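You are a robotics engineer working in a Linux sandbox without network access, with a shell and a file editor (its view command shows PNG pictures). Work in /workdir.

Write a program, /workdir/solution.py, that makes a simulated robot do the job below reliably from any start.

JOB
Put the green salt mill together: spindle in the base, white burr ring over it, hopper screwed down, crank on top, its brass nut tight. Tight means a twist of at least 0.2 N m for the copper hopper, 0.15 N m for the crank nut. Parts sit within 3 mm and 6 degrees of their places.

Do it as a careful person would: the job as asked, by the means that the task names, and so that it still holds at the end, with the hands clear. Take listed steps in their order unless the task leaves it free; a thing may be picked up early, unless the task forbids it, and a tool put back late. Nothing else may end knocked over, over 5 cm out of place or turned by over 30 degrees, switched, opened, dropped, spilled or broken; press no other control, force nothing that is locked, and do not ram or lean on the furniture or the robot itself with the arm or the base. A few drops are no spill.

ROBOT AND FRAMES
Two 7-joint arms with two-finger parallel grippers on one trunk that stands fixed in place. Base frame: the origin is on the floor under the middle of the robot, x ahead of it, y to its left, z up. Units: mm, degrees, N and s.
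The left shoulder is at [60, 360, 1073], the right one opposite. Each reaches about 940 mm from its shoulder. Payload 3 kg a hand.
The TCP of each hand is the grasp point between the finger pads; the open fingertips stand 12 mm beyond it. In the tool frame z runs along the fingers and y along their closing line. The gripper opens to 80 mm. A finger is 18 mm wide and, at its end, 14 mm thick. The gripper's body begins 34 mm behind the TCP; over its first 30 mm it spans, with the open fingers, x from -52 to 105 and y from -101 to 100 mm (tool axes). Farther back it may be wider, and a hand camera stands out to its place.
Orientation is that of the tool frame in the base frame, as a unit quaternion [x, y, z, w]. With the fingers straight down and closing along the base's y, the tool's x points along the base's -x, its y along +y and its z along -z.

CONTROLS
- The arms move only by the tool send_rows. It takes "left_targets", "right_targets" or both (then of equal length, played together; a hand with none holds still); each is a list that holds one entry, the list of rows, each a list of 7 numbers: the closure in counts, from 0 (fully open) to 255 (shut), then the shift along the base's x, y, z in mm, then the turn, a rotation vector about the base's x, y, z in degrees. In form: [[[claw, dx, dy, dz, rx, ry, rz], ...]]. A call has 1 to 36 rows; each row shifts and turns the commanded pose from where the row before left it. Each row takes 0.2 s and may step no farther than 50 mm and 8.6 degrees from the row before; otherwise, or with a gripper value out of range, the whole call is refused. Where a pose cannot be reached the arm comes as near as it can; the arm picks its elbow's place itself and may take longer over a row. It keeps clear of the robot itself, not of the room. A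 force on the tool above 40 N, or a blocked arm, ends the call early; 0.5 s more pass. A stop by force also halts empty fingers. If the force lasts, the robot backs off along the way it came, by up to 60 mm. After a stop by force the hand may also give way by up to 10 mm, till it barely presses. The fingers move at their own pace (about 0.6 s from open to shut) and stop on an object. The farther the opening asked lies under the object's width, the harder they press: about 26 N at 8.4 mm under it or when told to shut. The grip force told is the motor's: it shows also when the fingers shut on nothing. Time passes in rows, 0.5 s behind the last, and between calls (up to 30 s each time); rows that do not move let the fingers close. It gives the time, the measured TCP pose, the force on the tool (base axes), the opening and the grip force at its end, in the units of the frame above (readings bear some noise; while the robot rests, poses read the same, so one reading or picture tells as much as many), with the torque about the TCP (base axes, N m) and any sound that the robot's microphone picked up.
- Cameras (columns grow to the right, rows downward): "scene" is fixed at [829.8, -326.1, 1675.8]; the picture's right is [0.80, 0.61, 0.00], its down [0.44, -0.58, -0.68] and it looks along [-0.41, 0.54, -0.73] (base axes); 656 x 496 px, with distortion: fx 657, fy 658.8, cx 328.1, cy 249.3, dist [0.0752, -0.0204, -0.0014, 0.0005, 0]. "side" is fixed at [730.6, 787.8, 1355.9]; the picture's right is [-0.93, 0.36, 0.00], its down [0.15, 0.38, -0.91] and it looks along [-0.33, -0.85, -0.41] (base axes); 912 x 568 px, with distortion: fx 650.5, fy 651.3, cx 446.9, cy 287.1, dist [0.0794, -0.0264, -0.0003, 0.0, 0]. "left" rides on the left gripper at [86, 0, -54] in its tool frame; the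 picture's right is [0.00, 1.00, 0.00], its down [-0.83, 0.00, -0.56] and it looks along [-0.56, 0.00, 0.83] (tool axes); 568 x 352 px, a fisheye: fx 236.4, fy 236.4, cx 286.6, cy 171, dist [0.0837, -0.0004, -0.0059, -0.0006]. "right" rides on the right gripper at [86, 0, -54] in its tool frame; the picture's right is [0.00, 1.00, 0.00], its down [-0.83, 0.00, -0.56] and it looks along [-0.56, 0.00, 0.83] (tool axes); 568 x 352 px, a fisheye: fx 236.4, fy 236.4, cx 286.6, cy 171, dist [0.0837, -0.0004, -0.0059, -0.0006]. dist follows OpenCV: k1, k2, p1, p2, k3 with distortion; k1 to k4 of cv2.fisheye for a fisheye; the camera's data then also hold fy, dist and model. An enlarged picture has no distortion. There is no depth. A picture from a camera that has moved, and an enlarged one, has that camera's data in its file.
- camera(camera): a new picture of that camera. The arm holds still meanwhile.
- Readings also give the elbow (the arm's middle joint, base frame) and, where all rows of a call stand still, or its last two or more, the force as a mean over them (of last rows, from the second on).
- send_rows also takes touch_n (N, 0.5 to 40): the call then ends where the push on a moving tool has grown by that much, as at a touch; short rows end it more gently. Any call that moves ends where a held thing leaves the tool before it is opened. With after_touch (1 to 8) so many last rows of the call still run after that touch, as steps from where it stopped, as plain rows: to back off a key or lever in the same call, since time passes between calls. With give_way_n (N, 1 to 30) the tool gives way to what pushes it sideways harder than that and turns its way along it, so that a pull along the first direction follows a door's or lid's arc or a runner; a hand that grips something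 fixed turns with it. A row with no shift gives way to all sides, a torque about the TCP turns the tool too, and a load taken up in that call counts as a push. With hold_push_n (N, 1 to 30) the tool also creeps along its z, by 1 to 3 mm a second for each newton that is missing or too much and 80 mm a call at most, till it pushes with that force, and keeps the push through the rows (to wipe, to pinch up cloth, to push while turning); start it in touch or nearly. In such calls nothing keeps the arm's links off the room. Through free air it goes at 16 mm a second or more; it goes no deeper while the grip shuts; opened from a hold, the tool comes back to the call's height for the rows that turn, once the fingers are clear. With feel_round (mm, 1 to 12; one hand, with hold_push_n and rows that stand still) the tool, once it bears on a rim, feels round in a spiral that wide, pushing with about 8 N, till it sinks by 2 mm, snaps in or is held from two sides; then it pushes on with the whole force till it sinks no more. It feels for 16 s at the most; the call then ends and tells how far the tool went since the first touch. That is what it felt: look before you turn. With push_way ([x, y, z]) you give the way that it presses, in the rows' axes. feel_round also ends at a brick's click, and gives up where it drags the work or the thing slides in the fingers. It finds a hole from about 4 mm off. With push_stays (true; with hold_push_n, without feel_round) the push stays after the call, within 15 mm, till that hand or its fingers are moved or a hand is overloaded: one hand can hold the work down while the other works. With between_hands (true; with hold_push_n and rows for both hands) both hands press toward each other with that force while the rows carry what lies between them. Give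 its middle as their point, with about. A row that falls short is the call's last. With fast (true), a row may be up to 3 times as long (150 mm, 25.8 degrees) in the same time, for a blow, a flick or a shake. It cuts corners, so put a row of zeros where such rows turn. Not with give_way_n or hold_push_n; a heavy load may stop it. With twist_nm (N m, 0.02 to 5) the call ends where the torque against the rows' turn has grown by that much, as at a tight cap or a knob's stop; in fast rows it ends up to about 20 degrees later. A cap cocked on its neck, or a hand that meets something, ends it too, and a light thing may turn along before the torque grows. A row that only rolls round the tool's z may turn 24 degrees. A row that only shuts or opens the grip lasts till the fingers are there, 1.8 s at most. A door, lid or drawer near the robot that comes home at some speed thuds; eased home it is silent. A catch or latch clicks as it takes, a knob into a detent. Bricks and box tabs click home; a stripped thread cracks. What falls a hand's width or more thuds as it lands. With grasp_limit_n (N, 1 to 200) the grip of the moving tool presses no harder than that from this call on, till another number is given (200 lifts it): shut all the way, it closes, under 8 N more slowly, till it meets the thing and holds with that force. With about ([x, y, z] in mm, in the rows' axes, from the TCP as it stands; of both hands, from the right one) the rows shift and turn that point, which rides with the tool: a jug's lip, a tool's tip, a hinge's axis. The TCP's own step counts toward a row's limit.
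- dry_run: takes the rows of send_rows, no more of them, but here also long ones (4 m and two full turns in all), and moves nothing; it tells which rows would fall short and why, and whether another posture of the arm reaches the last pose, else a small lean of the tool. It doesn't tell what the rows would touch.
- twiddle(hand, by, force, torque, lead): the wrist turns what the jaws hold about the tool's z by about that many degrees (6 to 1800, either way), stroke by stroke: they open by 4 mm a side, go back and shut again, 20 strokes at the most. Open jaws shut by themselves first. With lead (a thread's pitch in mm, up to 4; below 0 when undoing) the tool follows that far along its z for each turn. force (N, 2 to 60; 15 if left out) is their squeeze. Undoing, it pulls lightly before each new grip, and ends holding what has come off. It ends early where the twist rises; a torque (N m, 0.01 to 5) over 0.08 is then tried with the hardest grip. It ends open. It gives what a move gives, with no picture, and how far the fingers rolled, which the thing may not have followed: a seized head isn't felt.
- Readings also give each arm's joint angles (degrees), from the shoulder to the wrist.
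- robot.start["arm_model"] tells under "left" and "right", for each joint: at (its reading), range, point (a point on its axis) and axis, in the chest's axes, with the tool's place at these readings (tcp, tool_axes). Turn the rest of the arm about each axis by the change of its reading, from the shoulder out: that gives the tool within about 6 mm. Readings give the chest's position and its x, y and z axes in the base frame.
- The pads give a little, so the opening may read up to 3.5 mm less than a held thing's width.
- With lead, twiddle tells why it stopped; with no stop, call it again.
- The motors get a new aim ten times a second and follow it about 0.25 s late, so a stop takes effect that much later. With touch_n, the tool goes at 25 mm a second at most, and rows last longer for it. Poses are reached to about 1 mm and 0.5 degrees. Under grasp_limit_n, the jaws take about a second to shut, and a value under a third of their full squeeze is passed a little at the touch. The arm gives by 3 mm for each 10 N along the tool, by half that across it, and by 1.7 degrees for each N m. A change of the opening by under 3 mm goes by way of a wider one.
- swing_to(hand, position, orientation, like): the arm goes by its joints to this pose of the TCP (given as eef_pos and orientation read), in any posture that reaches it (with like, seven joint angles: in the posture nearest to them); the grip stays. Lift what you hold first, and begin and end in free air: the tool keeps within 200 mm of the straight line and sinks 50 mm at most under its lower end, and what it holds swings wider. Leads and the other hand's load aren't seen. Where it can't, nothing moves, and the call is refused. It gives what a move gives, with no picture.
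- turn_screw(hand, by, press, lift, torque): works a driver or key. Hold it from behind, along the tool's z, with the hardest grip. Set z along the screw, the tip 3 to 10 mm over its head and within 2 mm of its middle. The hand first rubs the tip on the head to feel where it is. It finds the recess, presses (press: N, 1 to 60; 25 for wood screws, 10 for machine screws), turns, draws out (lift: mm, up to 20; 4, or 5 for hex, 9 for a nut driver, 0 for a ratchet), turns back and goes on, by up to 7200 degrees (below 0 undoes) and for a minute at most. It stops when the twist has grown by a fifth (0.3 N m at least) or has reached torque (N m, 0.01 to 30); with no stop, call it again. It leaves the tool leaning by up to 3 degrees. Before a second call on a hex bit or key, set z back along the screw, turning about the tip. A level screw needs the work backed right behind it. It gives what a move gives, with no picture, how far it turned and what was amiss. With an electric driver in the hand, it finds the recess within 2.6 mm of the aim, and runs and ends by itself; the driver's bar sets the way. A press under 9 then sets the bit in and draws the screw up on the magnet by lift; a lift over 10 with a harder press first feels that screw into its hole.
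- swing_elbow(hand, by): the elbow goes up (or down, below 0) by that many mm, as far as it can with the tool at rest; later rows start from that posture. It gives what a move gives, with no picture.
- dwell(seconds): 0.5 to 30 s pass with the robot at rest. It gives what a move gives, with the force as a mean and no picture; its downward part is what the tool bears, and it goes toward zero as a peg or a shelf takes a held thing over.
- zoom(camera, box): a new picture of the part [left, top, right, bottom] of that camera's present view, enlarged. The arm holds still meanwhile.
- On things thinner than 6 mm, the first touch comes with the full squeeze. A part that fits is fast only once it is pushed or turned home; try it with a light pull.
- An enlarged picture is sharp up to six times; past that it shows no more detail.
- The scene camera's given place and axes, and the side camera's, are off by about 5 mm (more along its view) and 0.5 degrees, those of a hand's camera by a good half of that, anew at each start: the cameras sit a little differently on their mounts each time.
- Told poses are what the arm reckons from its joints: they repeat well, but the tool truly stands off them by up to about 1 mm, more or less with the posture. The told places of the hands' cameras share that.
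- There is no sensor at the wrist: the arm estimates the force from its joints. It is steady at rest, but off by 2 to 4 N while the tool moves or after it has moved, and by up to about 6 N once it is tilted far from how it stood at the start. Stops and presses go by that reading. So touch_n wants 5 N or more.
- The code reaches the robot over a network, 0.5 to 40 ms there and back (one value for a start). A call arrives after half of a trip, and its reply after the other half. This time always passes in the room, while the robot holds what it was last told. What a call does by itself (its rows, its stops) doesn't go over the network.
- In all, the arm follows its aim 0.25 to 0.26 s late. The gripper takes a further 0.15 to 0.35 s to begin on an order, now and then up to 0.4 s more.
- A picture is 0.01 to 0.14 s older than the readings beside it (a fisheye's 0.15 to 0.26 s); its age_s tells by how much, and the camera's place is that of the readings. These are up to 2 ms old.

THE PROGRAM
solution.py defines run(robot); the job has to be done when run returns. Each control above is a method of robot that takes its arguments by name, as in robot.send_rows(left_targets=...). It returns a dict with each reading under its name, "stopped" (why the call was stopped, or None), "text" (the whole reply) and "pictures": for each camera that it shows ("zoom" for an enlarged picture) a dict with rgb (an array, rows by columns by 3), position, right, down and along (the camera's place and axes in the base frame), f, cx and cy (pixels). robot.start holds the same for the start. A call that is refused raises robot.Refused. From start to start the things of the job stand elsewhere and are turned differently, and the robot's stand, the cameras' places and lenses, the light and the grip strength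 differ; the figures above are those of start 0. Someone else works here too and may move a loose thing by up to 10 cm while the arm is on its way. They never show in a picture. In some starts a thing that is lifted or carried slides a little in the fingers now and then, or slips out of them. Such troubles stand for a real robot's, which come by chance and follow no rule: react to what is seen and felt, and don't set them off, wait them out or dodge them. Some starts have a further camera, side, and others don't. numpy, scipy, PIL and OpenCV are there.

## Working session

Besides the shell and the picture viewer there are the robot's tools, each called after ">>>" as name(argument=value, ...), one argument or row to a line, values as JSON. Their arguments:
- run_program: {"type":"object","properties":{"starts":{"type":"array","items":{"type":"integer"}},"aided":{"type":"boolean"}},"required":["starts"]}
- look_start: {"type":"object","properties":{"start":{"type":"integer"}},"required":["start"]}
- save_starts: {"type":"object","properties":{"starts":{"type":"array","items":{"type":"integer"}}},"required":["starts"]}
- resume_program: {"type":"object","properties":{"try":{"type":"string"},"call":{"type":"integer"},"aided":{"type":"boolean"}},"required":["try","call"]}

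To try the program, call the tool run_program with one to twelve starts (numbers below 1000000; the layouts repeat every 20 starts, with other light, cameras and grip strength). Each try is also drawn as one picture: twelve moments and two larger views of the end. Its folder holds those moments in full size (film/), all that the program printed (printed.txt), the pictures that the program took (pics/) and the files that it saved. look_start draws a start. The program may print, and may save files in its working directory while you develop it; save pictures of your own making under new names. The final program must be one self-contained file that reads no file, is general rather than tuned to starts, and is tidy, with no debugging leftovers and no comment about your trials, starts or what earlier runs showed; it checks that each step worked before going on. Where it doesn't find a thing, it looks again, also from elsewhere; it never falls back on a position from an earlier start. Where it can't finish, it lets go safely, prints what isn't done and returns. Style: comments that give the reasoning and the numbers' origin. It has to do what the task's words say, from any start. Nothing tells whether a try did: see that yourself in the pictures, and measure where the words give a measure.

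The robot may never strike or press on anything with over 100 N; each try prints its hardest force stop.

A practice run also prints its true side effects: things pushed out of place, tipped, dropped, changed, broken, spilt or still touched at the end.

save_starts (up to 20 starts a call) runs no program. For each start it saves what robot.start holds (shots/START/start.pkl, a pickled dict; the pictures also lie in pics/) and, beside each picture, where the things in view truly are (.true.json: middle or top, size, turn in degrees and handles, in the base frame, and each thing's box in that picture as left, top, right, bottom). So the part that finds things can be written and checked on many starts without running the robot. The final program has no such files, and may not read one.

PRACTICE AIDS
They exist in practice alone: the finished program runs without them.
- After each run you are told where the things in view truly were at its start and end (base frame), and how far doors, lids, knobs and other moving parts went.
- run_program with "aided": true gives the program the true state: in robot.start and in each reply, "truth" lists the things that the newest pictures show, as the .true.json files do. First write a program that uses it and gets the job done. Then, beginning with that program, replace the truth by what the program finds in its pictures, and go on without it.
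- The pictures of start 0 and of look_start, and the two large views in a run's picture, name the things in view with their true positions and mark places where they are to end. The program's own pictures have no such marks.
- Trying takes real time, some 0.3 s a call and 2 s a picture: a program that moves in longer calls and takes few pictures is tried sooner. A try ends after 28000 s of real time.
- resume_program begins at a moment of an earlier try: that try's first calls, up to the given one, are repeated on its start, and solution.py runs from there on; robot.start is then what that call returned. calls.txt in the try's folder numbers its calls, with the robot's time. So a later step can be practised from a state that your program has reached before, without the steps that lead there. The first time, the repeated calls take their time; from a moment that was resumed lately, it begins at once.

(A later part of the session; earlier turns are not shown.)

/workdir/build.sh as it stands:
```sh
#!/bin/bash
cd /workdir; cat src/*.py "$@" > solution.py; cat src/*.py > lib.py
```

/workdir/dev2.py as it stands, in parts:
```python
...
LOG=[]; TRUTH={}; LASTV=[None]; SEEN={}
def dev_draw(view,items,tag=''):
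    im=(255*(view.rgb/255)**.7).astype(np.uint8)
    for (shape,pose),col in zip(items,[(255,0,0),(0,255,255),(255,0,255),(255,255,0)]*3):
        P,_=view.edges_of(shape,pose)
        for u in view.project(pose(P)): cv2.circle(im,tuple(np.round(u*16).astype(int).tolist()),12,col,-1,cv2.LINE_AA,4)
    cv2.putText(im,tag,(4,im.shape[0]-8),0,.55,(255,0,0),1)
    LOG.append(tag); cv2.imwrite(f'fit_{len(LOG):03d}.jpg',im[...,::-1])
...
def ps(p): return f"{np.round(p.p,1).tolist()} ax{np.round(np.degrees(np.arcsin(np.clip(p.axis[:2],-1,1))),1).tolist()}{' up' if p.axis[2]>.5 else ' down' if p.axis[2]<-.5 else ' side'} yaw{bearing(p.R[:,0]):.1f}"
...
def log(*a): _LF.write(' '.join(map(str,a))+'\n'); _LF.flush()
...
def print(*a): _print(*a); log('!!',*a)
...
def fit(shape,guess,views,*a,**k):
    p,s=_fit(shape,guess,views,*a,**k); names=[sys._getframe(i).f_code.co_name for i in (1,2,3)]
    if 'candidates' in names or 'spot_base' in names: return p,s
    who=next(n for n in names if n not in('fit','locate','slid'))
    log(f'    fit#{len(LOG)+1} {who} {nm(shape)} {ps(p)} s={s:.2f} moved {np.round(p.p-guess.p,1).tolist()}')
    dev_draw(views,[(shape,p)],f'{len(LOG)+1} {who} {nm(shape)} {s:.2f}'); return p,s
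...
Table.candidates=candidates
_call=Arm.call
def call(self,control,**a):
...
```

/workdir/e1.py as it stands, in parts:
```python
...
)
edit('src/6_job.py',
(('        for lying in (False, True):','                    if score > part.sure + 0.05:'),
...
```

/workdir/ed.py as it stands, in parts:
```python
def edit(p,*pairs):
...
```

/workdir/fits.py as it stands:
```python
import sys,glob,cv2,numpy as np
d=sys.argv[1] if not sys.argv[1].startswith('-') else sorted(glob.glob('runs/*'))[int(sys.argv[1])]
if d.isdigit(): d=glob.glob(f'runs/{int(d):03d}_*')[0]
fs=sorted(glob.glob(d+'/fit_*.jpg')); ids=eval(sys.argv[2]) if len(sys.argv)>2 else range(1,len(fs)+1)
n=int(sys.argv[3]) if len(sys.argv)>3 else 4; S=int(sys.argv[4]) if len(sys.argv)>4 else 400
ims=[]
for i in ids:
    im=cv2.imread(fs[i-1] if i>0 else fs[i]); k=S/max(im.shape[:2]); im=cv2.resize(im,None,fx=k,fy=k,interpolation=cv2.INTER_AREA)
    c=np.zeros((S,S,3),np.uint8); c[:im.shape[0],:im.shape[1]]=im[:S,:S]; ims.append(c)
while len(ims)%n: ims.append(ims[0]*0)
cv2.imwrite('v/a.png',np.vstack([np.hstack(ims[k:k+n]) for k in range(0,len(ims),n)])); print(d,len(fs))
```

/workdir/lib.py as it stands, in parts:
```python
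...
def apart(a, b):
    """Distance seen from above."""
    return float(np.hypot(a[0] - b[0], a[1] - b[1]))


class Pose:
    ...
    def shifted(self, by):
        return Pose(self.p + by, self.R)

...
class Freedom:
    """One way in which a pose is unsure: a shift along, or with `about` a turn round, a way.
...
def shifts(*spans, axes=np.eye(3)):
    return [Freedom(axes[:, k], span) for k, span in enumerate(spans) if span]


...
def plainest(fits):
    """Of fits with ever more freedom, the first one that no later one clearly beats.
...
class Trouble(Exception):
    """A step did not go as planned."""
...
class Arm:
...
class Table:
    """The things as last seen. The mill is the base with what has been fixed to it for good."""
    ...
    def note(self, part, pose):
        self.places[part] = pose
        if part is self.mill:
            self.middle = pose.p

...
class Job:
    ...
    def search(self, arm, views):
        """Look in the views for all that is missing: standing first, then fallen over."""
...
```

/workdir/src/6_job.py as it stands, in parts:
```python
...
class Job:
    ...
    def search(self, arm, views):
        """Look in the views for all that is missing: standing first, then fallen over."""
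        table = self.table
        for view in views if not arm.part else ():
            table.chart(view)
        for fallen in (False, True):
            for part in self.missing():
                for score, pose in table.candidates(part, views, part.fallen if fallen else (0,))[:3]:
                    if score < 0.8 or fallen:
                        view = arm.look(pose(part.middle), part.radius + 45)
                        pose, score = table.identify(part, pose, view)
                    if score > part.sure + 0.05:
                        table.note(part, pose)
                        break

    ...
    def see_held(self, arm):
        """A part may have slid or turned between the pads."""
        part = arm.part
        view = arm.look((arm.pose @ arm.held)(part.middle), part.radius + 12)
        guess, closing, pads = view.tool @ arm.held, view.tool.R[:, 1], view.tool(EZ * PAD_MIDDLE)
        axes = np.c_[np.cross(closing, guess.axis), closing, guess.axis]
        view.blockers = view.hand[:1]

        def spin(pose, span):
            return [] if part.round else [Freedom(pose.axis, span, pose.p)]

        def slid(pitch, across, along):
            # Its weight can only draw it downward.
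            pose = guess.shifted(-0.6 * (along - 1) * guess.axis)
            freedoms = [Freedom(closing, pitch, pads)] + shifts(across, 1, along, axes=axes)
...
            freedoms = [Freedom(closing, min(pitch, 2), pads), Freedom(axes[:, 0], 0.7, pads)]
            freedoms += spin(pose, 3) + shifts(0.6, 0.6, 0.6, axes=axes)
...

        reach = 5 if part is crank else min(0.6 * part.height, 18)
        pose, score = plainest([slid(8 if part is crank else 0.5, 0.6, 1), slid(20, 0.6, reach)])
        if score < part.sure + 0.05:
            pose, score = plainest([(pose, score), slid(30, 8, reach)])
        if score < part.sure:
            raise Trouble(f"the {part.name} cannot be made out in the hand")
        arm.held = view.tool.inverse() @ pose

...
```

```bash
cd /workdir && grep -v -E "touch_n|fit#.*(review|identify)" runs/055_start44/log.txt | sed -n 1,90p | cut -c1-200
```

```text
done ['spindle']
    fit#1 calibrate pads [328.0, 504.3, 1228.4] ax[0.3, 0.1] down yaw179.8 s=0.95 moved [-0.7, 3.7, 0.5]
    fit#2 calibrate pads [499.2, -8.6, 1155.7] ax[42.3, -0.2] down yaw0.1 s=0.84 moved [1.9, 2.6, 1.2]
[173.7 cpu 1] go_to_lookout
    fit#3 recognise HOPPER [614.4, -226.1, 918.0] ax[0.0, 0.0] up yaw-35.2 s=0.89 moved [2.4, -1.1, 0.0]
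    fit#4 recognise HOPPER [626.0, -235.7, 918.0] ax[0.0, 0.0] up yaw-35.3 s=0.24 moved [-1.9, 1.3, 0.0]
    fit#5 recognise HOPPER [660.5, -257.1, 918.0] ax[0.0, 0.0] up yaw-34.9 s=0.16 moved [0.5, -0.1, 0.0]
    cand hopper tilt (0,): [(0.88, [614.0, -226.0])] 1.2s
    fit#6 recognise BLOCK [643.9, 75.5, 918.0] ax[0.0, 0.0] up yaw-89.3 s=0.65 moved [0.9, 2.5, 0.0]
    fit#7 recognise BLOCK [629.9, 75.3, 918.0] ax[0.0, 0.0] up yaw-89.5 s=0.32 moved [1.9, 2.3, 0.0]
    fit#8 recognise BLOCK [655.6, 75.7, 918.0] ax[0.0, 0.0] up yaw91.0 s=0.33 moved [-2.4, -2.3, 0.0]
    cand wooden block tilt (0,): [(0.63, [644.0, 75.0])] 3.8s
    fit#9 recognise BLOCK [644.1, 75.9, 918.0] ax[0.0, 0.0] up yaw-89.7 s=0.65 moved [0.2, 0.5, 0.0]
    fit#10 recognise CRANK [735.5, -146.4, 918.0] ax[0.0, 0.0] up yaw103.5 s=0.37 moved [0.5, 0.2, 0.0]
    fit#11 recognise CRANK [788.5, -267.0, 918.0] ax[0.0, 0.0] up yaw179.9 s=0.30 moved [0.4, 1.6, 0.0]
    fit#12 recognise CRANK [709.1, -148.2, 918.0] ax[0.0, 0.0] up yaw84.8 s=0.24 moved [-0.1, -1.3, 0.0]
    fit#13 recognise CRANK [557.2, -13.0, 918.0] ax[0.0, 0.0] up yaw-78.7 s=0.35 moved [11.3, 0.7, 0.0]
    fit#14 recognise CRANK [914.0, -266.3, 918.0] ax[0.0, 0.0] up yaw1.5 s=0.37 moved [1.1, 3.1, 0.0]
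    fit#15 recognise CRANK [558.1, -342.5, 918.0] ax[0.0, 0.0] up yaw104.9 s=0.18 moved [-0.6, -1.8, 0.0]
    fit#16 recognise CRANK [681.0, -267.3, 918.0] ax[0.0, 0.0] up yaw0.5 s=0.32 moved [2.9, 4.6, 0.0]
    fit#17 recognise CRANK [529.1, 129.1, 918.0] ax[0.0, 0.0] up yaw-70.3 s=0.79 moved [-0.3, -1.7, 0.0]
    fit#18 recognise CRANK [505.7, 116.1, 918.0] ax[0.0, 0.0] up yaw-50.8 s=0.32 moved [-0.1, 3.6, 0.0]
    fit#19 recognise CRANK [457.0, 102.8, 918.0] ax[0.0, 0.0] up yaw-79.6 s=0.29 moved [6.4, 1.6, 0.0]
    fit#20 recognise CRANK [448.0, 125.0, 918.0] ax[0.0, 0.0] up yaw-72.9 s=0.23 moved [6.3, 0.3, 0.0]
    fit#21 recognise CRANK [554.9, 134.1, 918.0] ax[0.0, 0.0] up yaw-89.1 s=0.32 moved [-7.8, 6.2, 0.0]
    fit#22 recognise CRANK [513.8, 144.7, 918.0] ax[0.0, 0.0] up yaw-62.1 s=0.26 moved [6.4, 5.8, 0.0]
    fit#23 recognise CRANK [439.5, 93.9, 918.0] ax[0.0, 0.0] up yaw-62.6 s=0.17 moved [9.3, 7.9, 0.0]
    fit#24 recognise CRANK [550.8, -41.1, 918.0] ax[0.0, 0.0] up yaw26.8 s=0.18 moved [-4.6, -10.1, 0.0]
    cand crank tilt (0,): [(0.78, [529.0, 129.0])] 9.6s
    fit#25 recognise CRANK [529.1, 129.2, 918.0] ax[0.0, 0.0] up yaw-70.2 s=0.84 moved [0.1, 0.1, 0.0]
    fit#26 recognise RING [535.6, -175.7, 918.0] ax[0.0, 0.0] up yaw-36.5 s=0.37 moved [-0.4, 1.3, 0.0]
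    fit#27 recognise RING [528.4, -186.0, 918.0] ax[0.0, 0.0] up yaw-40.1 s=0.27 moved [-3.6, 3.0, 0.0]
    fit#28 recognise RING [583.6, -263.6, 918.0] ax[0.0, 0.0] up yaw-45.1 s=0.15 moved [-0.4, 1.4, 0.0]
    fit#29 recognise RING [733.7, -38.4, 918.0] ax[0.0, 0.0] up yaw4.5 s=0.21 moved [1.7, -1.4, 0.0]
    fit#30 recognise RING [526.6, -175.6, 918.0] ax[0.0, 0.0] up yaw-38.8 s=0.25 moved [2.6, 1.4, 0.0]
    fit#31 recognise RING [732.4, -90.7, 918.0] ax[0.0, 0.0] up yaw-4.7 s=0.21 moved [0.4, 2.3, 0.0]
    fit#32 recognise RING [748.4, -131.8, 918.0] ax[0.0, 0.0] up yaw-11.2 s=0.17 moved [-3.6, 5.2, 0.0]
    fit#33 recognise RING [629.7, -301.4, 918.0] ax[0.0, 0.0] up yaw-44.1 s=0.16 moved [1.7, -0.4, 0.0]
    fit#34 recognise RING [546.6, -268.6, 918.0] ax[0.0, 0.0] up yaw-51.3 s=0.15 moved [-1.4, 0.4, 0.0]
    fit#35 recognise RING [484.0, 32.2, 918.0] ax[0.0, 0.0] up yaw43.6 s=0.30 moved [4.0, 5.2, 0.0]
    fit#36 recognise RING [482.6, 35.4, 918.0] ax[0.0, 0.0] up yaw46.0 s=0.23 moved [-1.4, -3.6, 0.0]
    fit#37 recognise RING [951.1, 350.1, 918.0] ax[0.0, 0.0] up yaw36.4 s=0.19 moved [3.1, -0.9, 0.0]
    fit#38 recognise RING [917.1, 326.5, 918.0] ax[0.0, 0.0] up yaw36.3 s=0.29 moved [1.1, -0.5, 0.0]
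    fit#39 recognise RING [733.5, -38.6, 918.0] ax[0.0, 0.0] up yaw4.5 s=0.23 moved [1.5, -1.6, 0.0]
    fit#40 recognise RING [733.0, -92.0, 918.0] ax[0.0, 0.0] up yaw-4.7 s=0.18 moved [1.0, 1.0, 0.0]
    fit#41 recognise RING [884.4, 303.8, 918.0] ax[0.0, 0.0] up yaw36.3 s=0.22 moved [0.4, 0.8, 0.0]
    fit#42 recognise NUT [536.4, -186.5, 918.0] ax[0.0, 0.0] up yaw-38.7 s=0.76 moved [-1.3, 1.1, 0.0]
    cand nut tilt (0,): [(0.74, [536.0, -187.0])] 0.7s
    fit#43 recognise NUT [536.6, -186.5, 918.0] ax[0.0, 0.0] up yaw-38.7 s=0.87 moved [0.2, 0.0, 0.0]
    fit#44 recognise RING [548.3, -186.9, 937.9] ax[-44.0, 46.0] side yaw-136.0 s=0.28 moved [0.2, -3.3, 0.0]
    fit#45 recognise RING [533.6, -175.2, 940.0] ax[-0.0, -0.0] down yaw-37.3 s=0.39 moved [1.6, 1.8, 0.0]
    fit#46 recognise RING [583.6, -263.8, 940.0] ax[-0.0, -0.0] down yaw-45.1 s=0.15 moved [-0.4, 1.2, 0.0]
    fit#47 recognise RING [733.6, -38.4, 940.0] ax[0.0, -0.0] down yaw4.5 s=0.22 moved [1.6, -1.4, 0.0]
    fit#48 recognise RING [732.3, -90.1, 940.0] ax[-0.0, -0.0] down yaw-4.7 s=0.22 moved [0.3, 2.9, 0.0]
    fit#49 recognise RING [756.0, -141.7, 940.0] ax[-0.0, -0.0] down yaw-12.2 s=0.15 moved [0.0, 3.3, 0.0]
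    fit#50 recognise RING [630.0, -300.1, 940.0] ax[-0.0, -0.0] down yaw-44.1 s=0.15 moved [2.0, 0.9, 0.0]
    fit#51 recognise RING [748.0, -131.4, 940.0] ax[-0.0, -0.0] down yaw-10.7 s=0.18 moved [-0.0, 1.6, 0.0]
    fit#52 recognise RING [720.1, -271.3, 940.0] ax[-0.0, -0.0] down yaw-31.3 s=0.14 moved [0.1, -2.3, 0.0]
    fit#53 recognise RING [984.0, -269.0, 940.0] ax[-0.0, -0.0] down yaw-18.8 s=0.12 moved [0.0, 0.0, 0.0]
    fit#54 recognise RING [480.0, 39.0, 937.9] ax[21.8, -68.2] side yaw21.8 s=0.63 moved [3.7, 0.5, 0.0]
    fit#55 recognise RING [934.3, 314.3, 937.9] ax[-35.1, 54.9] side yaw-144.9 s=0.43 moved [-0.3, -0.5, 0.0]
    fit#56 recognise RING [912.3, 299.0, 937.9] ax[-35.7, 54.3] side yaw-144.3 s=0.44 moved [4.5, 2.1, 0.0]
    fit#57 recognise RING [484.0, 32.6, 940.0] ax[0.0, -0.0] down yaw43.6 s=0.28 moved [4.0, 5.6, 0.0]
    fit#58 recognise RING [482.5, 35.6, 940.0] ax[0.0, -0.0] down yaw46.0 s=0.25 moved [-1.5, -3.4, 0.0]
    fit#59 recognise RING [948.6, 352.8, 940.0] ax[0.0, -0.0] down yaw36.4 s=0.19 moved [0.6, 1.8, 0.0]
    fit#60 recognise RING [917.3, 326.6, 940.0] ax[0.0, -0.0] down yaw36.3 s=0.28 moved [1.3, -0.4, 0.0]
    fit#61 recognise RING [733.4, -38.2, 940.0] ax[0.0, -0.0] down yaw4.5 s=0.24 moved [1.4, -1.2, 0.0]
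    fit#62 recognise RING [732.7, -91.7, 940.0] ax[-0.0, -0.0] down yaw-4.7 s=0.19 moved [0.7, 1.3, 0.0]
    fit#63 recognise RING [886.5, 305.1, 940.0] ax[0.0, -0.0] down yaw36.4 s=0.22 moved [-1.5, -1.9, 0.0]
    fit#64 recognise RING [762.3, 13.1, 940.0] ax[0.0, -0.0] down yaw11.9 s=0.13 moved [2.3, -1.9, 0.0]
    cand burr ring tilt (90, 180): [(0.56, [480.0, 39.0])] 9.8s
    fit#65 recognise RING [480.0, 39.0, 937.9] ax[21.9, -68.1] side yaw21.9 s=0.63 moved [-0.0, 0.1, 0.0]
    fit#66 recognise RING [479.8, 20.6, 918.0] ax[0.0, 0.0] up yaw41.5 s=0.15 moved [-1.3, -0.7, 0.0]
    fit#67 recognise RING [479.7, 33.8, 918.0] ax[0.0, 0.0] up yaw45.6 s=0.14 moved [0.1, 0.6, 0.0]
    fit#68 recognise RING [488.2, 18.6, 937.9] ax[-21.9, 68.1] side yaw-158.1 s=0.64 moved [0.4, 0.2, 0.0]
    fit#69 recognise RING [471.0, 35.1, 937.9] ax[25.8, -64.2] side yaw25.8 s=0.26 moved [4.9, 3.1, 0.0]
    fit#70 recognise RING [479.3, 20.3, 940.0] ax[0.0, -0.0] down yaw41.5 s=0.14 moved [-1.8, -1.0, 0.0]
    fit#71 recognise RING [482.7, 36.0, 940.0] ax[0.0, -0.0] down yaw45.6 s=0.14 moved [3.1, 2.7, 0.0]
    fit#72 recognise RING [480.0, 39.0, 937.9] ax[21.9, -68.1] side yaw-158.1 s=0.64 moved [-0.0, 0.0, 0.0]
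[181.0 cpu 35] mount burr ring
[181.0 cpu 35] pick burr ring
[181.0 cpu 35] go_to_lookout
    fit#73 recognise RING [535.9, -179.5, 918.0] ax[0.0, 0.0] up yaw-37.3 s=0.37 moved [3.9, -2.5, 0.0]
    fit#74 recognise RING [752.0, -136.5, 918.0] ax[0.0, 0.0] up yaw-11.6 s=0.16 moved [-4.0, 4.5, 0.0]
    fit#75 recognise RING [583.7, -263.7, 918.0] ax[0.0, 0.0] up yaw-45.1 s=0.15 moved [-0.3, 1.3, 0.0]
    fit#76 recognise RING [981.9, -269.5, 918.0] ax[0.0, 0.0] up yaw-19.3 s=0.15 moved [1.9, 3.5, 0.0]
    fit#77 recognise RING [733.6, -38.2, 918.0] ax[0.0, 0.0] up yaw4.5 s=0.23 moved [1.6, -1.2, 0.0]
    fit#78 recognise RING [732.7, -90.8, 918.0] ax[0.0, 0.0] up yaw-4.7 s=0.20 moved [0.7, 2.2, 0.0]
    fit#79 recognise RING [629.9, -299.0, 918.0] ax[0.0, 0.0] up yaw-44.1 s=0.14 moved [1.9, 2.0, 0.0]
    fit#80 recognise RING [748.7, -132.0, 918.0] ax[0.0, 0.0] up yaw-10.1 s=0.18 moved [0.7, -3.0, 0.0]
```

View /workdir/runs/055_start44/film.png

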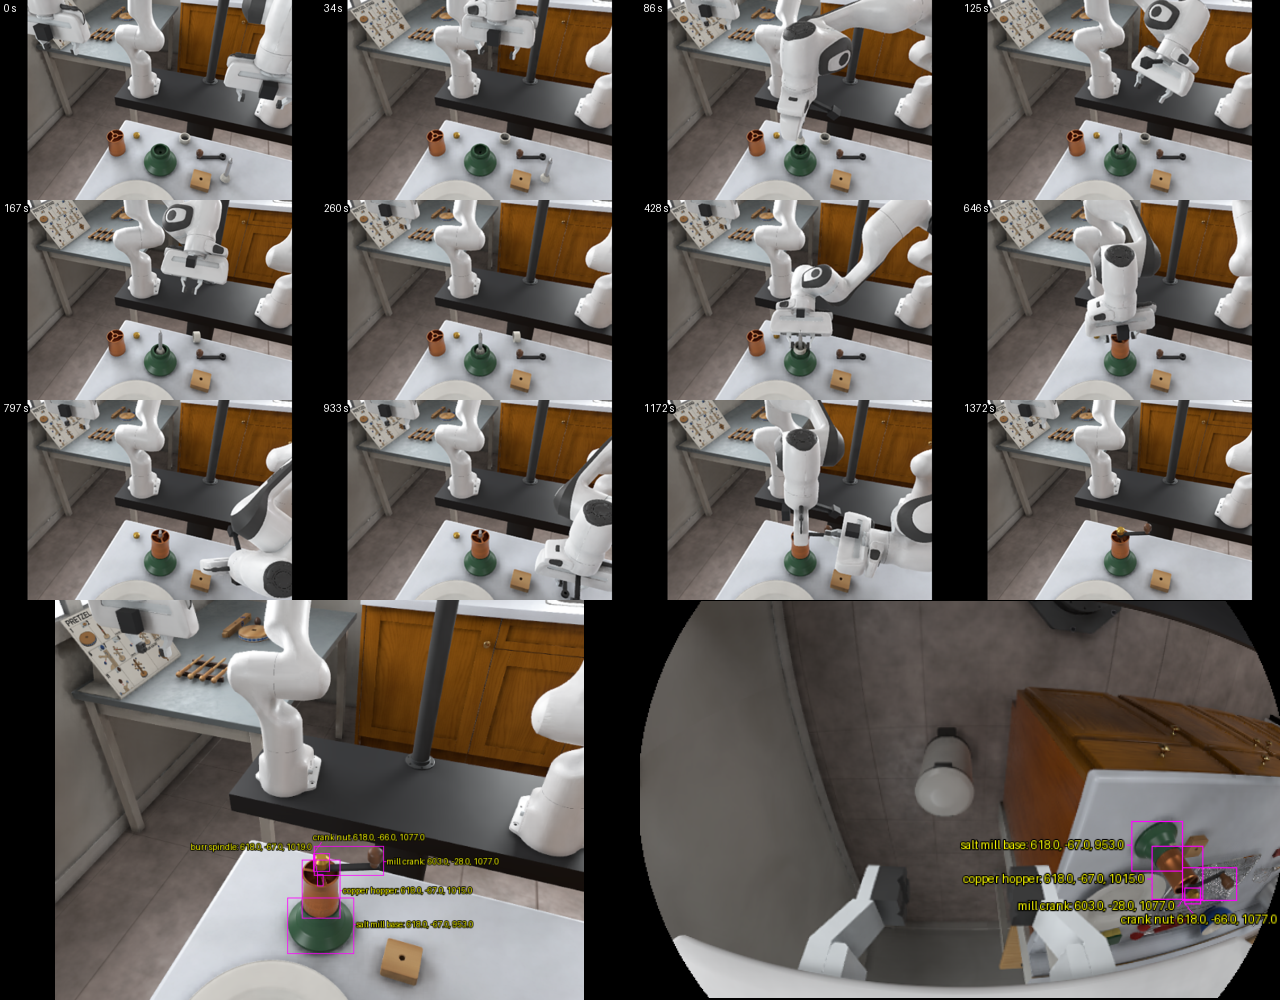

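```bash
cd /workdir && sed -i "s/for i in (1,2,3)\]/for i in (1,2,3,4)]/; s/not in('fit','locate','slid')/not in('fit','locate','slid','recognise')/" dev2.py; grep -v -E "touch_n|fit#.*(review|recognise)" runs/055_start44/log.txt | sed -n 8,100p | cut -c1-180
```

```text
    cand nut tilt (0,): [(0.74, [536.0, -187.0])] 0.7s
    cand burr ring tilt (90, 180): [(0.56, [480.0, 39.0])] 9.8s
[181.0 cpu 35] mount burr ring
[181.0 cpu 35] pick burr ring
[181.0 cpu 35] go_to_lookout
    cand burr ring tilt (90, 180): [(0.57, [480.0, 39.0])] 11.0s
[181.0 cpu 54] go_to_lookout
[243.8 cpu 67] go_to_lookout
[265.0 cpu 83] go_to_lookout
    cand burr ring tilt (90, 180): [(0.66, [480.0, 39.0]), (0.47, [748.0, 137.0]), (0.46, [750.0, 125.0])] 13.1s
[290.1 cpu 106] plan_grasp burr ring
    -> left [480.5, 38.2, 941.3] yaw -68 tilt 15
[318.2 cpu 108] plan_grasp burr ring
    -> left [481.1, 38.3, 941.3] yaw -83 tilt 15
    fit#258 see_loose RING [489.5, 18.2, 938.0] ax[-21.8, 68.2] side yaw-158.2 s=0.82 moved [0.8, -0.7, 0.1]
    fit#259 see_loose RING [481.4, 38.6, 938.0] ax[21.8, -68.2] side yaw-158.2 s=0.61 moved [-0.0, 0.0, 0.1]
    [345.6] left send_rows {'grasp_limit_n': 200} -> [482.1, 37.9, 941.8] yaw -83 tilt 15 w=39.8 gf=39.9 F=[-1.2, 0.4, 2.7] Tz=0.1 | 
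[346.8 cpu 110] insert left
[365.4 cpu 110] see_held left
    truth [('ring', [576.0, -78.0, 1118.0], 168.0, 8)]
    fit#260 see_held RING [574.9, -77.1, 1107.5] ax[0.1, 0.0] up yaw105.0 s=0.52 moved [-0.1, -0.1, -0.9]
    fit#261 see_held RING [574.9, -77.3, 1107.5] ax[-0.1, 0.3] up yaw105.0 s=0.52 moved [0.0, -0.1, 0.0]
    fit#262 see_held RING [577.8, -76.2, 1104.5] ax[-4.7, -1.3] up yaw105.0 s=0.55 moved [2.9, 0.9, 3.4]
    fit#263 see_held RING [578.2, -76.2, 1104.0] ax[-5.7, -1.4] up yaw105.0 s=0.59 moved [0.4, 0.0, -0.5]
    fit#264 see_held RING [577.7, -76.2, 1104.5] ax[-4.3, -1.2] up yaw105.0 s=0.56 moved [2.7, 0.9, 3.5]
    fit#265 see_held RING [578.0, -76.2, 1104.7] ax[-5.2, -1.3] up yaw105.0 s=0.55 moved [0.3, 0.0, 0.1]
!! burr ring: the burr ring cannot be made out in the hand
[366.7 cpu 111] recover
[372.5 cpu 111] insert left
[375.5 cpu 111] see_held left
    truth [('ring', [576.0, -78.0, 1117.0], 168.0, 7)]
    fit#266 see_held RING [575.2, -77.1, 1106.8] ax[0.2, -0.4] up yaw105.0 s=0.52 moved [-0.1, -0.1, -0.9]
    fit#267 see_held RING [575.3, -77.2, 1106.8] ax[0.0, -0.1] up yaw105.0 s=0.53 moved [0.1, -0.1, -0.0]
    fit#268 see_held RING [577.0, -76.4, 1105.5] ax[-4.3, -1.7] up yaw105.0 s=0.58 moved [1.7, 0.5, 5.1]
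    fit#269 see_held RING [578.1, -76.4, 1104.9] ax[-6.6, -2.0] up yaw105.0 s=0.58 moved [1.1, 0.0, -0.5]
    fit#270 see_held RING [578.0, -76.1, 1103.8] ax[-4.1, -1.6] up yaw105.0 s=0.57 moved [2.7, 0.8, 3.5]
    fit#271 see_held RING [578.4, -76.1, 1103.4] ax[-5.1, -1.8] up yaw105.0 s=0.58 moved [0.4, 0.1, -0.4]
!! burr ring: the burr ring cannot be made out in the hand
[376.9 cpu 112] recover
[381.6 cpu 112] insert left
[384.6 cpu 113] see_held left
    truth [('ring', [576.0, -78.0, 1117.0], 168.0, 8)]
    fit#272 see_held RING [575.6, -77.0, 1106.8] ax[0.1, 0.0] up yaw105.0 s=0.52 moved [-0.1, -0.1, -1.0]
    fit#273 see_held RING [575.6, -77.1, 1106.8] ax[-0.2, 0.4] up yaw105.0 s=0.53 moved [0.0, -0.1, 0.0]
    fit#274 see_held RING [577.9, -76.4, 1105.5] ax[-6.0, -1.6] up yaw105.0 s=0.59 moved [2.2, 0.6, 5.1]
    fit#275 see_held RING [577.9, -76.5, 1105.5] ax[-5.9, -1.3] up yaw105.0 s=0.60 moved [-0.0, -0.1, -0.0]
    held [-21.0, -0.1, 11.9] ax[68.7, -0.3] side yaw-90.2
  HELD ring true-est [-0.7, -1.3, 0.5] true-prior [0.3, -1.0, -1.8] tilt true 8 est 6.1
    fit#276 see_mill BASE [619.0, -66.6, 916.9] ax[0.0, 0.0] up yaw0.0 s=0.74 moved [1.8, -1.1, -1.1]
[435.1 cpu 113] check_seat burr ring
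    truth [('ring', [618.0, -67.0, 985.0], 168.0, 0)]
    fit#277 see_mill BASE [617.6, -67.5, 917.2] ax[0.0, 0.0] up yaw0.0 s=0.78 moved [-1.3, -0.9, 0.3]
    fit#278 see_rider RING [617.3, -67.6, 973.6] ax[0.0, 0.0] up yaw0.0 s=0.88 moved [-0.4, -0.2, -4.6]
[444.9 cpu 114] mount hopper
[444.9 cpu 114] pick hopper
[444.9 cpu 114] plan_grasp hopper
    -> right [613.9, -224.8, 982.5] yaw 60 tilt -0
[457.6 cpu 117] plan_grasp hopper
    -> right [614.6, -227.5, 981.7] yaw 60 tilt -0
    fit#284 see_loose HOPPER [614.6, -226.7, 917.3] ax[0.0, 0.0] up yaw-35.2 s=0.85 moved [-0.0, 0.8, 0.1]
    fit#285 see_loose HOPPER [614.3, -227.3, 992.1] ax[-0.0, -0.0] down yaw-35.2 s=0.43 moved [-0.4, -0.6, 0.9]
    [484.0] right send_rows {'grasp_limit_n': 200} -> [614.5, -227.1, 981.8] yaw 60 tilt 0 w=54.7 gf=40.6 F=[-1.6, 0.8, 0.9] Tz=0.09 | 
[485.1 cpu 118] insert right
[497.0 cpu 119] see_held right
    truth [('hopper', [617.0, -68.0, 1145.0], 121.0, 0)]
    fit#286 see_held HOPPER [616.6, -66.9, 1107.5] ax[0.2, -0.1] up yaw-30.0 s=0.89 moved [-0.1, -0.2, 0.1]
    fit#287 see_held HOPPER [616.8, -67.0, 1107.5] ax[-0.0, 0.0] up yaw-30.0 s=0.89 moved [0.2, -0.1, 0.0]
    fit#288 see_held HOPPER [616.6, -66.9, 1107.5] ax[0.2, -0.1] up yaw-30.0 s=0.89 moved [-0.1, -0.2, 10.3]
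    fit#289 see_held HOPPER [616.8, -67.0, 1107.5] ax[-0.0, 0.0] up yaw-30.0 s=0.89 moved [0.2, -0.1, 0.0]
    held [0.2, -0.1, 64.4] ax[-0.4, 0.2] down yaw-84.9
  HELD hopper true-est [0.2, -1.0, 0.5] true-prior [0.1, -1.2, 0.6] tilt true 0 est 0.0
    fit#290 see_mill MILL [618.0, -66.2, 917.4] ax[0.0, 0.0] up yaw0.0 s=0.79 moved [1.0, 0.2, 0.1]
[524.2 cpu 120] check_seat hopper
    truth [('spindle', [618.0, -67.0, 1018.0], -48.0, 0), ('hopper', [618.0, -67.0, 1021.0], 121.0, 0)]
    fit#291 see_mill MILL [619.0, -65.9, 917.6] ax[0.0, 0.0] up yaw0.0 s=0.68 moved [1.0, 0.2, 0.2]
    fit#292 see_rider HOPPER [618.4, -66.0, 983.9] ax[0.0, 0.0] up yaw0.0 s=0.84 moved [-0.7, -0.0, 1.8]
[527.7 cpu 121] screw_down right hopper
    [613.0] right twiddle {'hand': 'right', 'by': 1080, 'force': 15, 'torque': 0.3, 'lead': 2.0} -> [618.1, -66.4, 1048.7] yaw -75 tilt 1 w=70.0 gf=0.1 F=[-0.6, -0.8, 0.2] Tz=0.04 
    truth [('hopper', [618.0, -67.0, 1015.0], 161.0, 0)]
    fit#293 see_rider HOPPER [618.4, -67.2, 977.9] ax[0.0, 0.0] up yaw0.0 s=0.88 moved [-0.6, -1.2, -4.2]
    [643.4] right twiddle {'hand': 'right', 'by': 1080, 'force': 15, 'torque': 0.3, 'lead': 2.0} -> [617.6, -66.7, 1047.9] yaw 29 tilt 1 w=69.4 gf=0.1 F=[-0.6, -2.0, 0.2] Tz=0.04 |
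    fit#294 see_rider HOPPER [618.7, -65.9, 977.1] ax[0.0, 0.0] up yaw0.0 s=0.86 moved [-0.3, 0.1, -5.0]
    [647.9] right send_rows {'grasp_limit_n': 200} -> [617.7, -66.6, 1047.9] yaw 29 tilt 0 w=55.1 gf=39.9 F=[-0.4, -2.1, -0.1] Tz=0.08 | 
[651.2 cpu 122] check_seat hopper
    fit#295 see_mill MILL [618.6, -66.2, 917.5] ax[0.0, 0.0] up yaw0.0 s=0.69 moved [-0.4, -0.2, -0.1]
    fit#296 see_rider HOPPER [618.3, -66.2, 977.0] ax[0.0, 0.0] up yaw0.0 s=0.86 moved [-0.3, -0.1, -4.9]
[654.7 cpu 123] mount crank
[654.7 cpu 123] pick crank
[654.7 cpu 123] plan_grasp crank
    -> left [529.6, 127.3, 930.8] yaw -71 tilt -0
[668.2 cpu 127] plan_grasp crank
    -> left [531.2, 129.0, 931.1] yaw -71 tilt -0
    truth [('crank', [553.0, 140.0, 937.0], -60.0, 0), ('drawer', [675.0, 436.0, 770.0], None, None)]
```

```bash
cd /workdir && python3 fits.py runs/055_start44 72,258,260,275 2 600; grep -v -E "touch_n|fit#.*(review|recognise)" runs/055_start44/log.txt | sed -n 100,160p | grep -v "fit#" | cut -c1-200
```

```text
runs/055_start44 386
    truth [('crank', [553.0, 140.0, 937.0], -60.0, 0), ('drawer', [675.0, 436.0, 770.0], None, None)]
!! crank: the crank is no longer there
[680.6 cpu 130] recover
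[685.2 cpu 130] pick crank
[685.2 cpu 130] go_to_lookout
    cand crank tilt (0,): [(0.75, [530.0, 176.0])] 9.3s
[693.9 cpu 140] plan_grasp crank
    -> left [530.4, 176.2, 931.1] yaw -59 tilt -0
[715.3 cpu 143] plan_grasp crank
    -> left [532.1, 175.7, 931.1] yaw -59 tilt -0
    truth [('drawer', [675.0, -22.0, 770.0], None, None), ('drawer', [675.0, 436.0, 770.0], None, None)]
    [739.4] left send_rows {'grasp_limit_n': 200} -> [533.1, 175.2, 931.1] yaw -59 tilt 0 w=21.8 gf=40.3 F=[-1.3, -1.1, 1.0] Tz=0.1 | 
[740.5 cpu 146] insert left
    [745.4] left send_rows {} -> [532.4, 175.0, 1045.9] yaw -59 tilt 0 w=0.0 gf=28.7 F=[-0.3, 0.2, 0.7] Tz=0.03 | stopped in row 22 (left hand): the held thing left the tool; the commanded pose is now
!! crank: the crank slipped out of the fingers
[745.4 cpu 146] recover
[751.4 cpu 146] pick crank
[751.4 cpu 146] plan_grasp crank
    -> left [532.0, 174.9, 931.1] yaw -60 tilt -0
    truth [('crank', [560.0, 177.0, 931.0], -66.0, 77), ('drawer', [675.0, -22.0, 770.0], None, None)]
    cand crank tilt (0,): [(0.48, [530.0, 211.0]), (0.45, [377.0, -162.0])] 5.6s
[757.3 cpu 159] plan_grasp crank
    -> left [586.8, 146.2, 934.0] yaw 24 tilt -42
[779.7 cpu 161] plan_grasp crank
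    -> left [585.9, 145.7, 934.0] yaw 24 tilt -42
    truth [('drawer', [675.0, 436.0, 770.0], None, None)]
    [818.0] left send_rows {'grasp_limit_n': 200} -> [586.4, 145.5, 934.8] yaw 24 tilt 42 w=21.4 gf=40.0 F=[-0.4, 0.6, 1.0] Tz=-0.14 | 
[819.2 cpu 162] insert left
!! crank: as it is held, the crank cannot be brought to the mill
[819.2 cpu 162] recover
[830.2 cpu 162] put_down left
[830.2 cpu 162] see_held left
    truth [('crank', [560.0, 177.0, 1151.0], -66.0, 77), ('drawer', [675.0, -22.0, 770.0], None, None)]
    held [19.9, 79.3, 23.9] ax[-37.7, 0.6] down yaw-89.5
  HELD crank true-est [0.3, 0.1, -3.1] true-prior [0.8, -0.1, 0.3] tilt true 77 est 79.4
[857.2 cpu 166] pick crank
[857.2 cpu 166] plan_grasp crank
    -> left [633.4, 207.4, 931.1] yaw -181 tilt -0
    truth [('crank', [593.0, 204.0, 937.0], -177.0, 0), ('drawer', [675.0, 436.0, 770.0], None, None), ('drawer', [675.0, -22.0, 770.0], None, None)]
[869.1 cpu 169] plan_grasp crank
    -> left [634.0, 205.7, 931.1] yaw -176 tilt -0
    truth [('drawer', [675.0, 436.0, 770.0], None, None)]
    [893.3] left send_rows {'grasp_limit_n': 200} -> [633.3, 205.7, 930.9] yaw -176 tilt 0 w=21.8 gf=39.6 F=[-1.2, 0.9, 0.9] Tz=-0.13 | 
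[894.4 cpu 173] insert left
    [897.2] left send_rows {} -> [633.4, 205.5, 991.6] yaw -176 tilt 0 w=0.0 gf=31.4 F=[-1.2, 0.3, 1.7] Tz=0.01 | stopped in row 12 (left hand): the held thing left the tool; the commanded pose is now
!! crank: the crank slipped out of the fingers
[897.2 cpu 173] recover
[902.6 cpu 173] pick crank
[902.6 cpu 173] plan_grasp crank
    -> left [633.6, 205.5, 931.1] yaw -176 tilt -0
    truth [('crank', [603.0, 205.0, 937.0], -178.0, 0), ('drawer', [675.0, -22.0, 770.0], None, None), ('drawer', [675.0, 436.0, 770.0], None, None)]
[908.8 cpu 176] plan_grasp crank
    -> left [644.3, 206.3, 931.1] yaw -178 tilt -0
```

View /workdir/v/a.png

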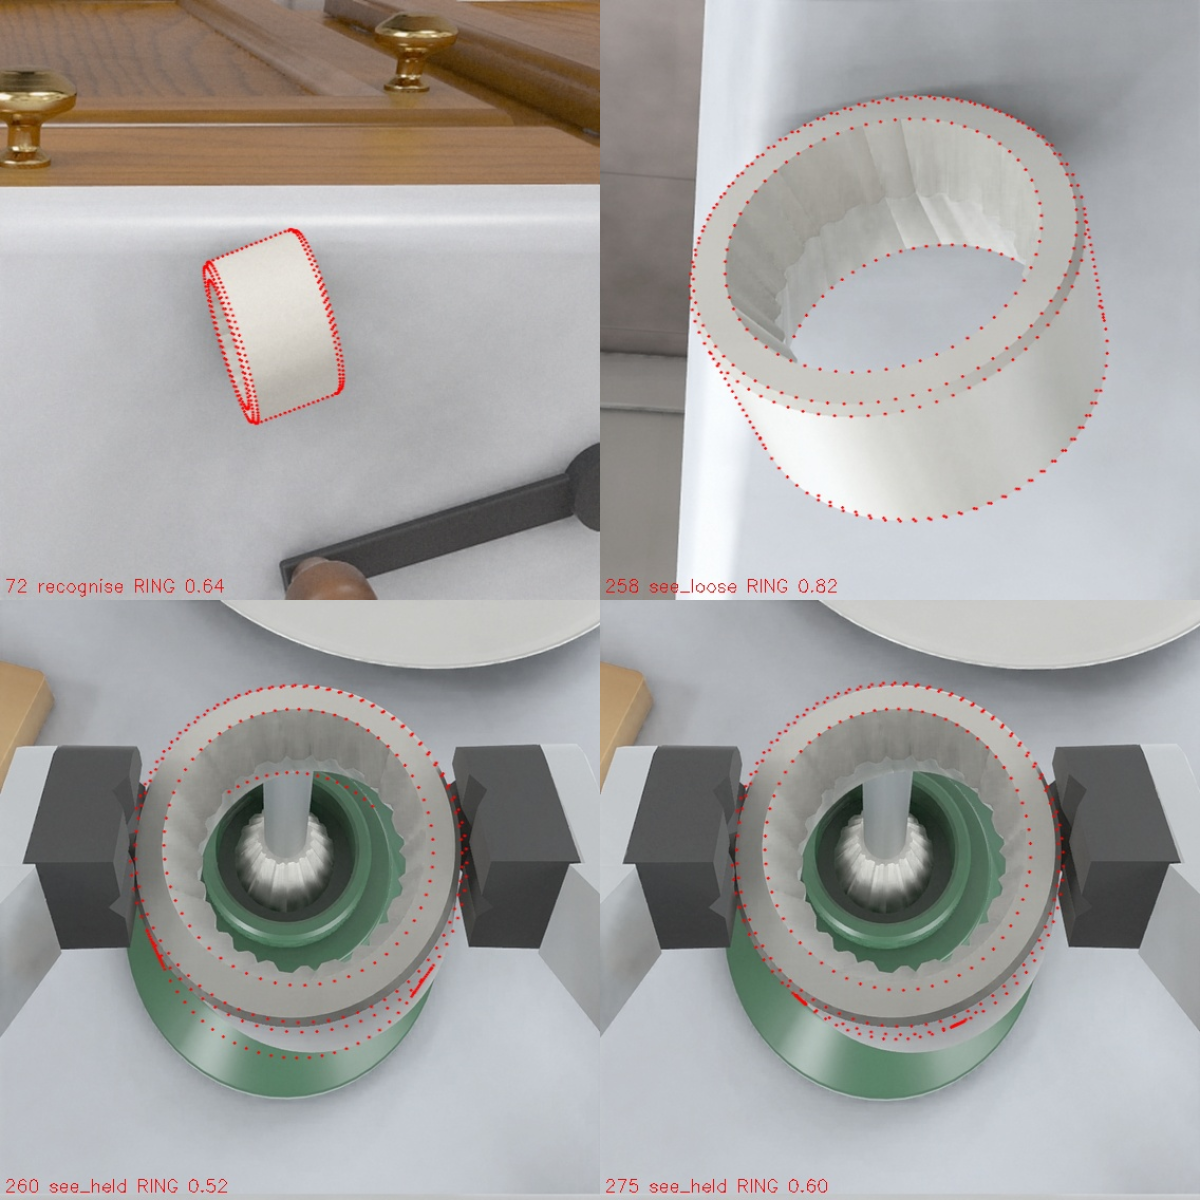

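```bash
cd /workdir && python3 - <<'E'
from ed import edit
edit('src/6_job.py',
(('        def slid(pitch, across, along):','        if score < part.sure:\n            raise Trouble(f"the {part.name} cannot be made out in the hand")'),'''        def slid(pitch, across, along, skew=0.7):
            # Its weight can only draw it downward.
            pose = guess.shifted(-0.6 * (along - 1) * guess.axis)
            freedoms = [Freedom(closing, pitch, pads), Freedom(axes[:, 0], skew, pads)]
            freedoms += shifts(across, 1, along, axes=axes)
            pose, _ = fit(part.shape, pose, view, spin(pose, 14) + freedoms, 1.0)
            freedoms = [Freedom(closing, min(pitch, 2), pads), Freedom(axes[:, 0], min(skew, 2), pads)]
            freedoms += spin(pose, 3) + shifts(0.6, 0.6, 0.6, axes=axes)
            return fit(part.shape, pose, view, freedoms, 0.7)

        reach = 5 if part is crank else min(0.6 * part.height, 18)
        pose, score = plainest([slid(8 if part is crank else 0.5, 0.6, 1), slid(20, 0.6, reach)])
        if score < part.sure + 0.1:
            # The pads do not always square a short part that they took askew.
            pose, score = plainest([(pose, score), slid(12, 2, 4, 15), slid(30, 8, reach)])
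'''),
('''                    if score > part.sure + 0.05:
                        table.note(part, pose)''','''                    if score > part.sure:
                        table.note(part, pose)'''))
edit('dev2.py',('''_call=Arm.call''','''_id=Table.identify
def identify(self,part,guess,view):
    p,s=_id(self,part,guess,view); q=SEEN.get(part.name.split()[-1].replace('mill','base'))
    log(f'    ident {part.name} {ps(p)} s={s:.2f}', 'TRUE' if q and apart(q['centre'],p(part.middle))<12 else 'FALSE', q and q.get('tilt')); dev_draw(view,[(part.shape,p)],f'{len(LOG)+1} ident {s:.2f}'); return p,s
Table.identify=identify
_call=Arm.call'''),
("if 'candidates' in names or","if 'candidates' in names or 'identify' in names or"))
E
./build.sh dev2.py res.py; cat off.py | head -40; python3 off.py see_held 'burr ring' '055*'
```

```text
"""Offline replay of see_* records."""
from dev import *
import lib, glob, sys, time, json
BYNAME={p.name:p for p in PARTS+(block,)}; KEY={'burr ring':'ring'}
class FakeArm:
    def __init__(s,r):
        s.r=r; s.name=r['arm']; s.part=r['part'] and BYNAME[r['part']]; s.held=r['part'] and Pose(*r['held']); s.width=r['width']; s.pose=Pose(*r['pose'])
    def look(s,*a):
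        r=s.r; v=View(dict(rgb=cv2.imdecode(r['png'],1),position=r['camera'][0],right=r['camera'][1][:,0],down=r['camera'][1][:,1],along=r['camera'][1][:,2],f=r['focal'][0],fy=r['focal'][1],cx=r['centre'][0],cy=r['centre'][1]))
        v.tool=Pose(*r['tool']); v.hand=[(Shape(boxes=PALM+fingers(s.width)),v.tool)]
        if s.part: v.hand.append((s.part.shape,v.tool@s.held))
        s.view=v; return v
def load(f):
    r=pickle.load(open(f,'rb')); j=Job.__new__(Job); t=j.table=Table(); t.note(t.mill,Pose(r['middle']))
    for p in (ring,hopper)[:r['nfixed']]: t.riders[p]=None; t.fix(p)
    for k,v in r['places'].items():
        if k!='mill': t.places[BYNAME[k]]=Pose(*v)
    t.riders={BYNAME[k]:Pose(*v) for k,v in r['riders'].items()}
    a=FakeArm(r); j.arms=[a,a]; j.done=[]; j.look_round=lambda *a:None
    return r,j,a
SC=[]
_fit=lib.fit
def fit2(*a,**k):
    p,s=_fit(*a,**k); SC.append((p,s)); return p,s
lib.fit=fit2
def replay(f):
    r,j,a=load(f); m=r['method']; SC.clear(); args=[BYNAME[n] for n in r['args']]; err=''
    try: out=getattr(j,m)(a,*args)
    except Trouble as e: out=None; err=str(e)
    t=j.table; part=args[0] if args else a.part if m=='see_held' else spindle if m=='see_spindle_end' else t.mill
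    shape=SPINDLE_END if m=='see_spindle_end' else part.shape
    if err or out is False: pose=SC[-1][0]
    else: pose={'see_held':lambda:a.view.tool@a.held,'see_mill':lambda:t.places[t.mill],'see_rider':lambda:Pose(t.middle)@(out or Pose())}.get(m,lambda:out)()
    score=next((s for p,s in SC[::-1] if np.allclose(p.p,pose.p,atol=1e-3)),-1)
    tr=r['truth'].get('base' if part is t.mill else KEY.get(part.name,part.name))
    e=np.array(tr['centre'])-pose(EZ*35 if part is t.mill else part.middle) if tr else np.full(3,np.nan)
    R=Pose(*r['tool']).R; ex=unit(R[:,0]*(1,1,0)); ey=np.cross(EZ,ex)
    return dict(f=f,m=m,part=part.name,e=np.array([e@ex,e@ey,e[2]]),tilt=(tr or {}).get('tilt'),est=angle_between(pose.axis,EZ),score=score,err=err,view=a.view,shape=shape,pose=pose,all=[round(s,2) for _,s in SC])
def files(method,part=None,runs='runs/*'):
    out=[]
055/44:002 burr ring e=[0.2, -0.3, 0.7] tilt 8/8.2 s=0.82 [0.52, 0.54, 0.55, 0.59, 0.82, 0.82, 0.56, 0.58] 
055/44:003 burr ring e=[-0.1, -0.2, 0.4] tilt 7/7.6 s=0.83 [0.53, 0.55, 0.56, 0.57, 0.83, 0.83, 0.57, 0.55] 
055/44:004 burr ring e=[-0.5, -0.3, 0.3] tilt 8/8.0 s=0.83 [0.53, 0.55, 0.6, 0.61, 0.83, 0.83, 0.55, 0.58] 
```

```bash
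cd /workdir && python3 off.py see_held - '05[13]*' > /tmp/held.txt; wc -l /tmp/held.txt; python3 - <<'E'
import re
for l in open('/tmp/held.txt'):
    m=re.search(r'e=\[(.*?)\] tilt (\S+)/(\S+) s=(\S+) (\[.*\])',l)
    if not m: print(l.strip()); continue
    e=[float(x) for x in m[1].split(',')]; n=m[5].count(',')
    if n>3 or max(abs(e[0]),abs(e[1]))>1.3 or abs(e[2])>2 or (m[2]!='None' and abs(float(m[2])-float(m[3]))>2.5): print(l.strip())
E
```

```text
95 /tmp/held.txt
051/16:007 burr ring e=[-0.2, -0.2, 0.7] tilt 2/1.4 s=0.83 [0.22, 0.25, 0.38, 0.35, 0.83, 0.83, 0.83, 0.83]
053/40:021 crank    e=[-3.0, 1.1, -1.5] tilt 3/3.4 s=0.80 [0.33, 0.41, 0.8, 0.8]
053/40:024 crank    e=[-3.1, 0.9, -0.6] tilt 1/0.4 s=0.83 [0.8, 0.83, 0.81, 0.83]
053/41:023 crank    e=[-0.6, 0.0, -0.4] tilt 22/22.0 s=0.63 [0.19, 0.23, 0.62, 0.63, 0.2, 0.23, 0.65, 0.65]
053/41:026 crank    e=[-0.7, 0.2, 0.1] tilt 5/4.8 s=0.58 [0.57, 0.58, 0.58, 0.59, 0.59, 0.6, 0.59, 0.6]
053/45:021 crank    e=[-0.1, 0.1, 0.4] tilt 25/25.3 s=0.63 [0.23, 0.24, 0.38, 0.41, 0.23, 0.25, 0.63, 0.63]
053/57:003 spindle  e=[0.3, -0.2, 1.1] tilt 0/0.2 s=0.68 [0.24, 0.3, 0.44, 0.49, 0.51, 0.5, 0.68, 0.68]
053/57:010 burr ring e=[1.2, -0.8, 2.1] tilt 0/0.1 s=0.83 [0.83, 0.83, 0.83, 0.83]
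053/57:015 hopper   e=[2.0, -0.5, 0.8] tilt 0/0.4 s=0.91 [0.91, 0.91, 0.91, 0.91]
053/57:025 crank    e=[0.9, -1.6, -0.1] tilt 6/6.5 s=0.77 [0.76, 0.77, 0.74, 0.77]
053/57:031 nut      e=[2.0, -0.9, 0.6] tilt 0/0.6 s=0.80 [0.79, 0.8, 0.81, 0.81]
```

>>> resume_program(
  try="053_start46",
  call=145,
  aided=true,
)

```text
start 46: the program ran to its end; ended at 925 s after 258 calls; force stops 0; side effects: none; picture: runs/056_start46/film.png
truly, at the start (base frame, mm): salt mill base middle [422.0, 50.0, 953.0], turned -42.0 degrees; burr spindle middle [530.0, 202.0, 976.0], turned 27.0 degrees; burr ring middle [555.0, -190.0, 929.0], turned 56.0 degrees; mill crank middle [438.0, 178.0, 937.0], turned -20.0 degrees; copper hopper middle [489.0, -102.0, 955.0], turned 25.0 degrees; crank nut middle [463.0, -180.0, 926.0], turned -124.0 degrees; spindle block middle [547.0, 125.0, 928.0], turned -90.0 degrees; cooling rack middle [755.0, 340.0, 927.0], turned -90.0 degrees; dinner plate middle [745.0, -20.0, 930.0], turned -90.0 degrees; kitchen roll middle [945.0, -135.0, 1033.0], turned -90.0 degrees
truly, at the end (base frame, mm): salt mill base middle [421.0, 50.0, 953.0], turned -53.0 degrees; burr spindle middle [422.0, 51.0, 1019.0], turned -140.0 degrees; burr ring middle [422.0, 50.0, 985.0], turned 138.0 degrees; mill crank middle [409.0, 90.0, 1077.0], turned 107.0 degrees; copper hopper middle [421.0, 50.0, 1015.0], turned 18.0 degrees; crank nut middle [421.0, 51.0, 1077.0], turned 43.0 degrees
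truly, parts that move: end drawer slides from 0 (shut) to 400 (open) mm: 0 at the start, 0 to 0 on the way, 0 at the end; linen drawer slides from 0 (shut) to 400 (open) mm: 0 at the start, 0 to 0 on the way, 0 at the end
The mill is together.
```

```bash
cd /workdir && ./build.sh dev2.py
```

```text
(no output)
```

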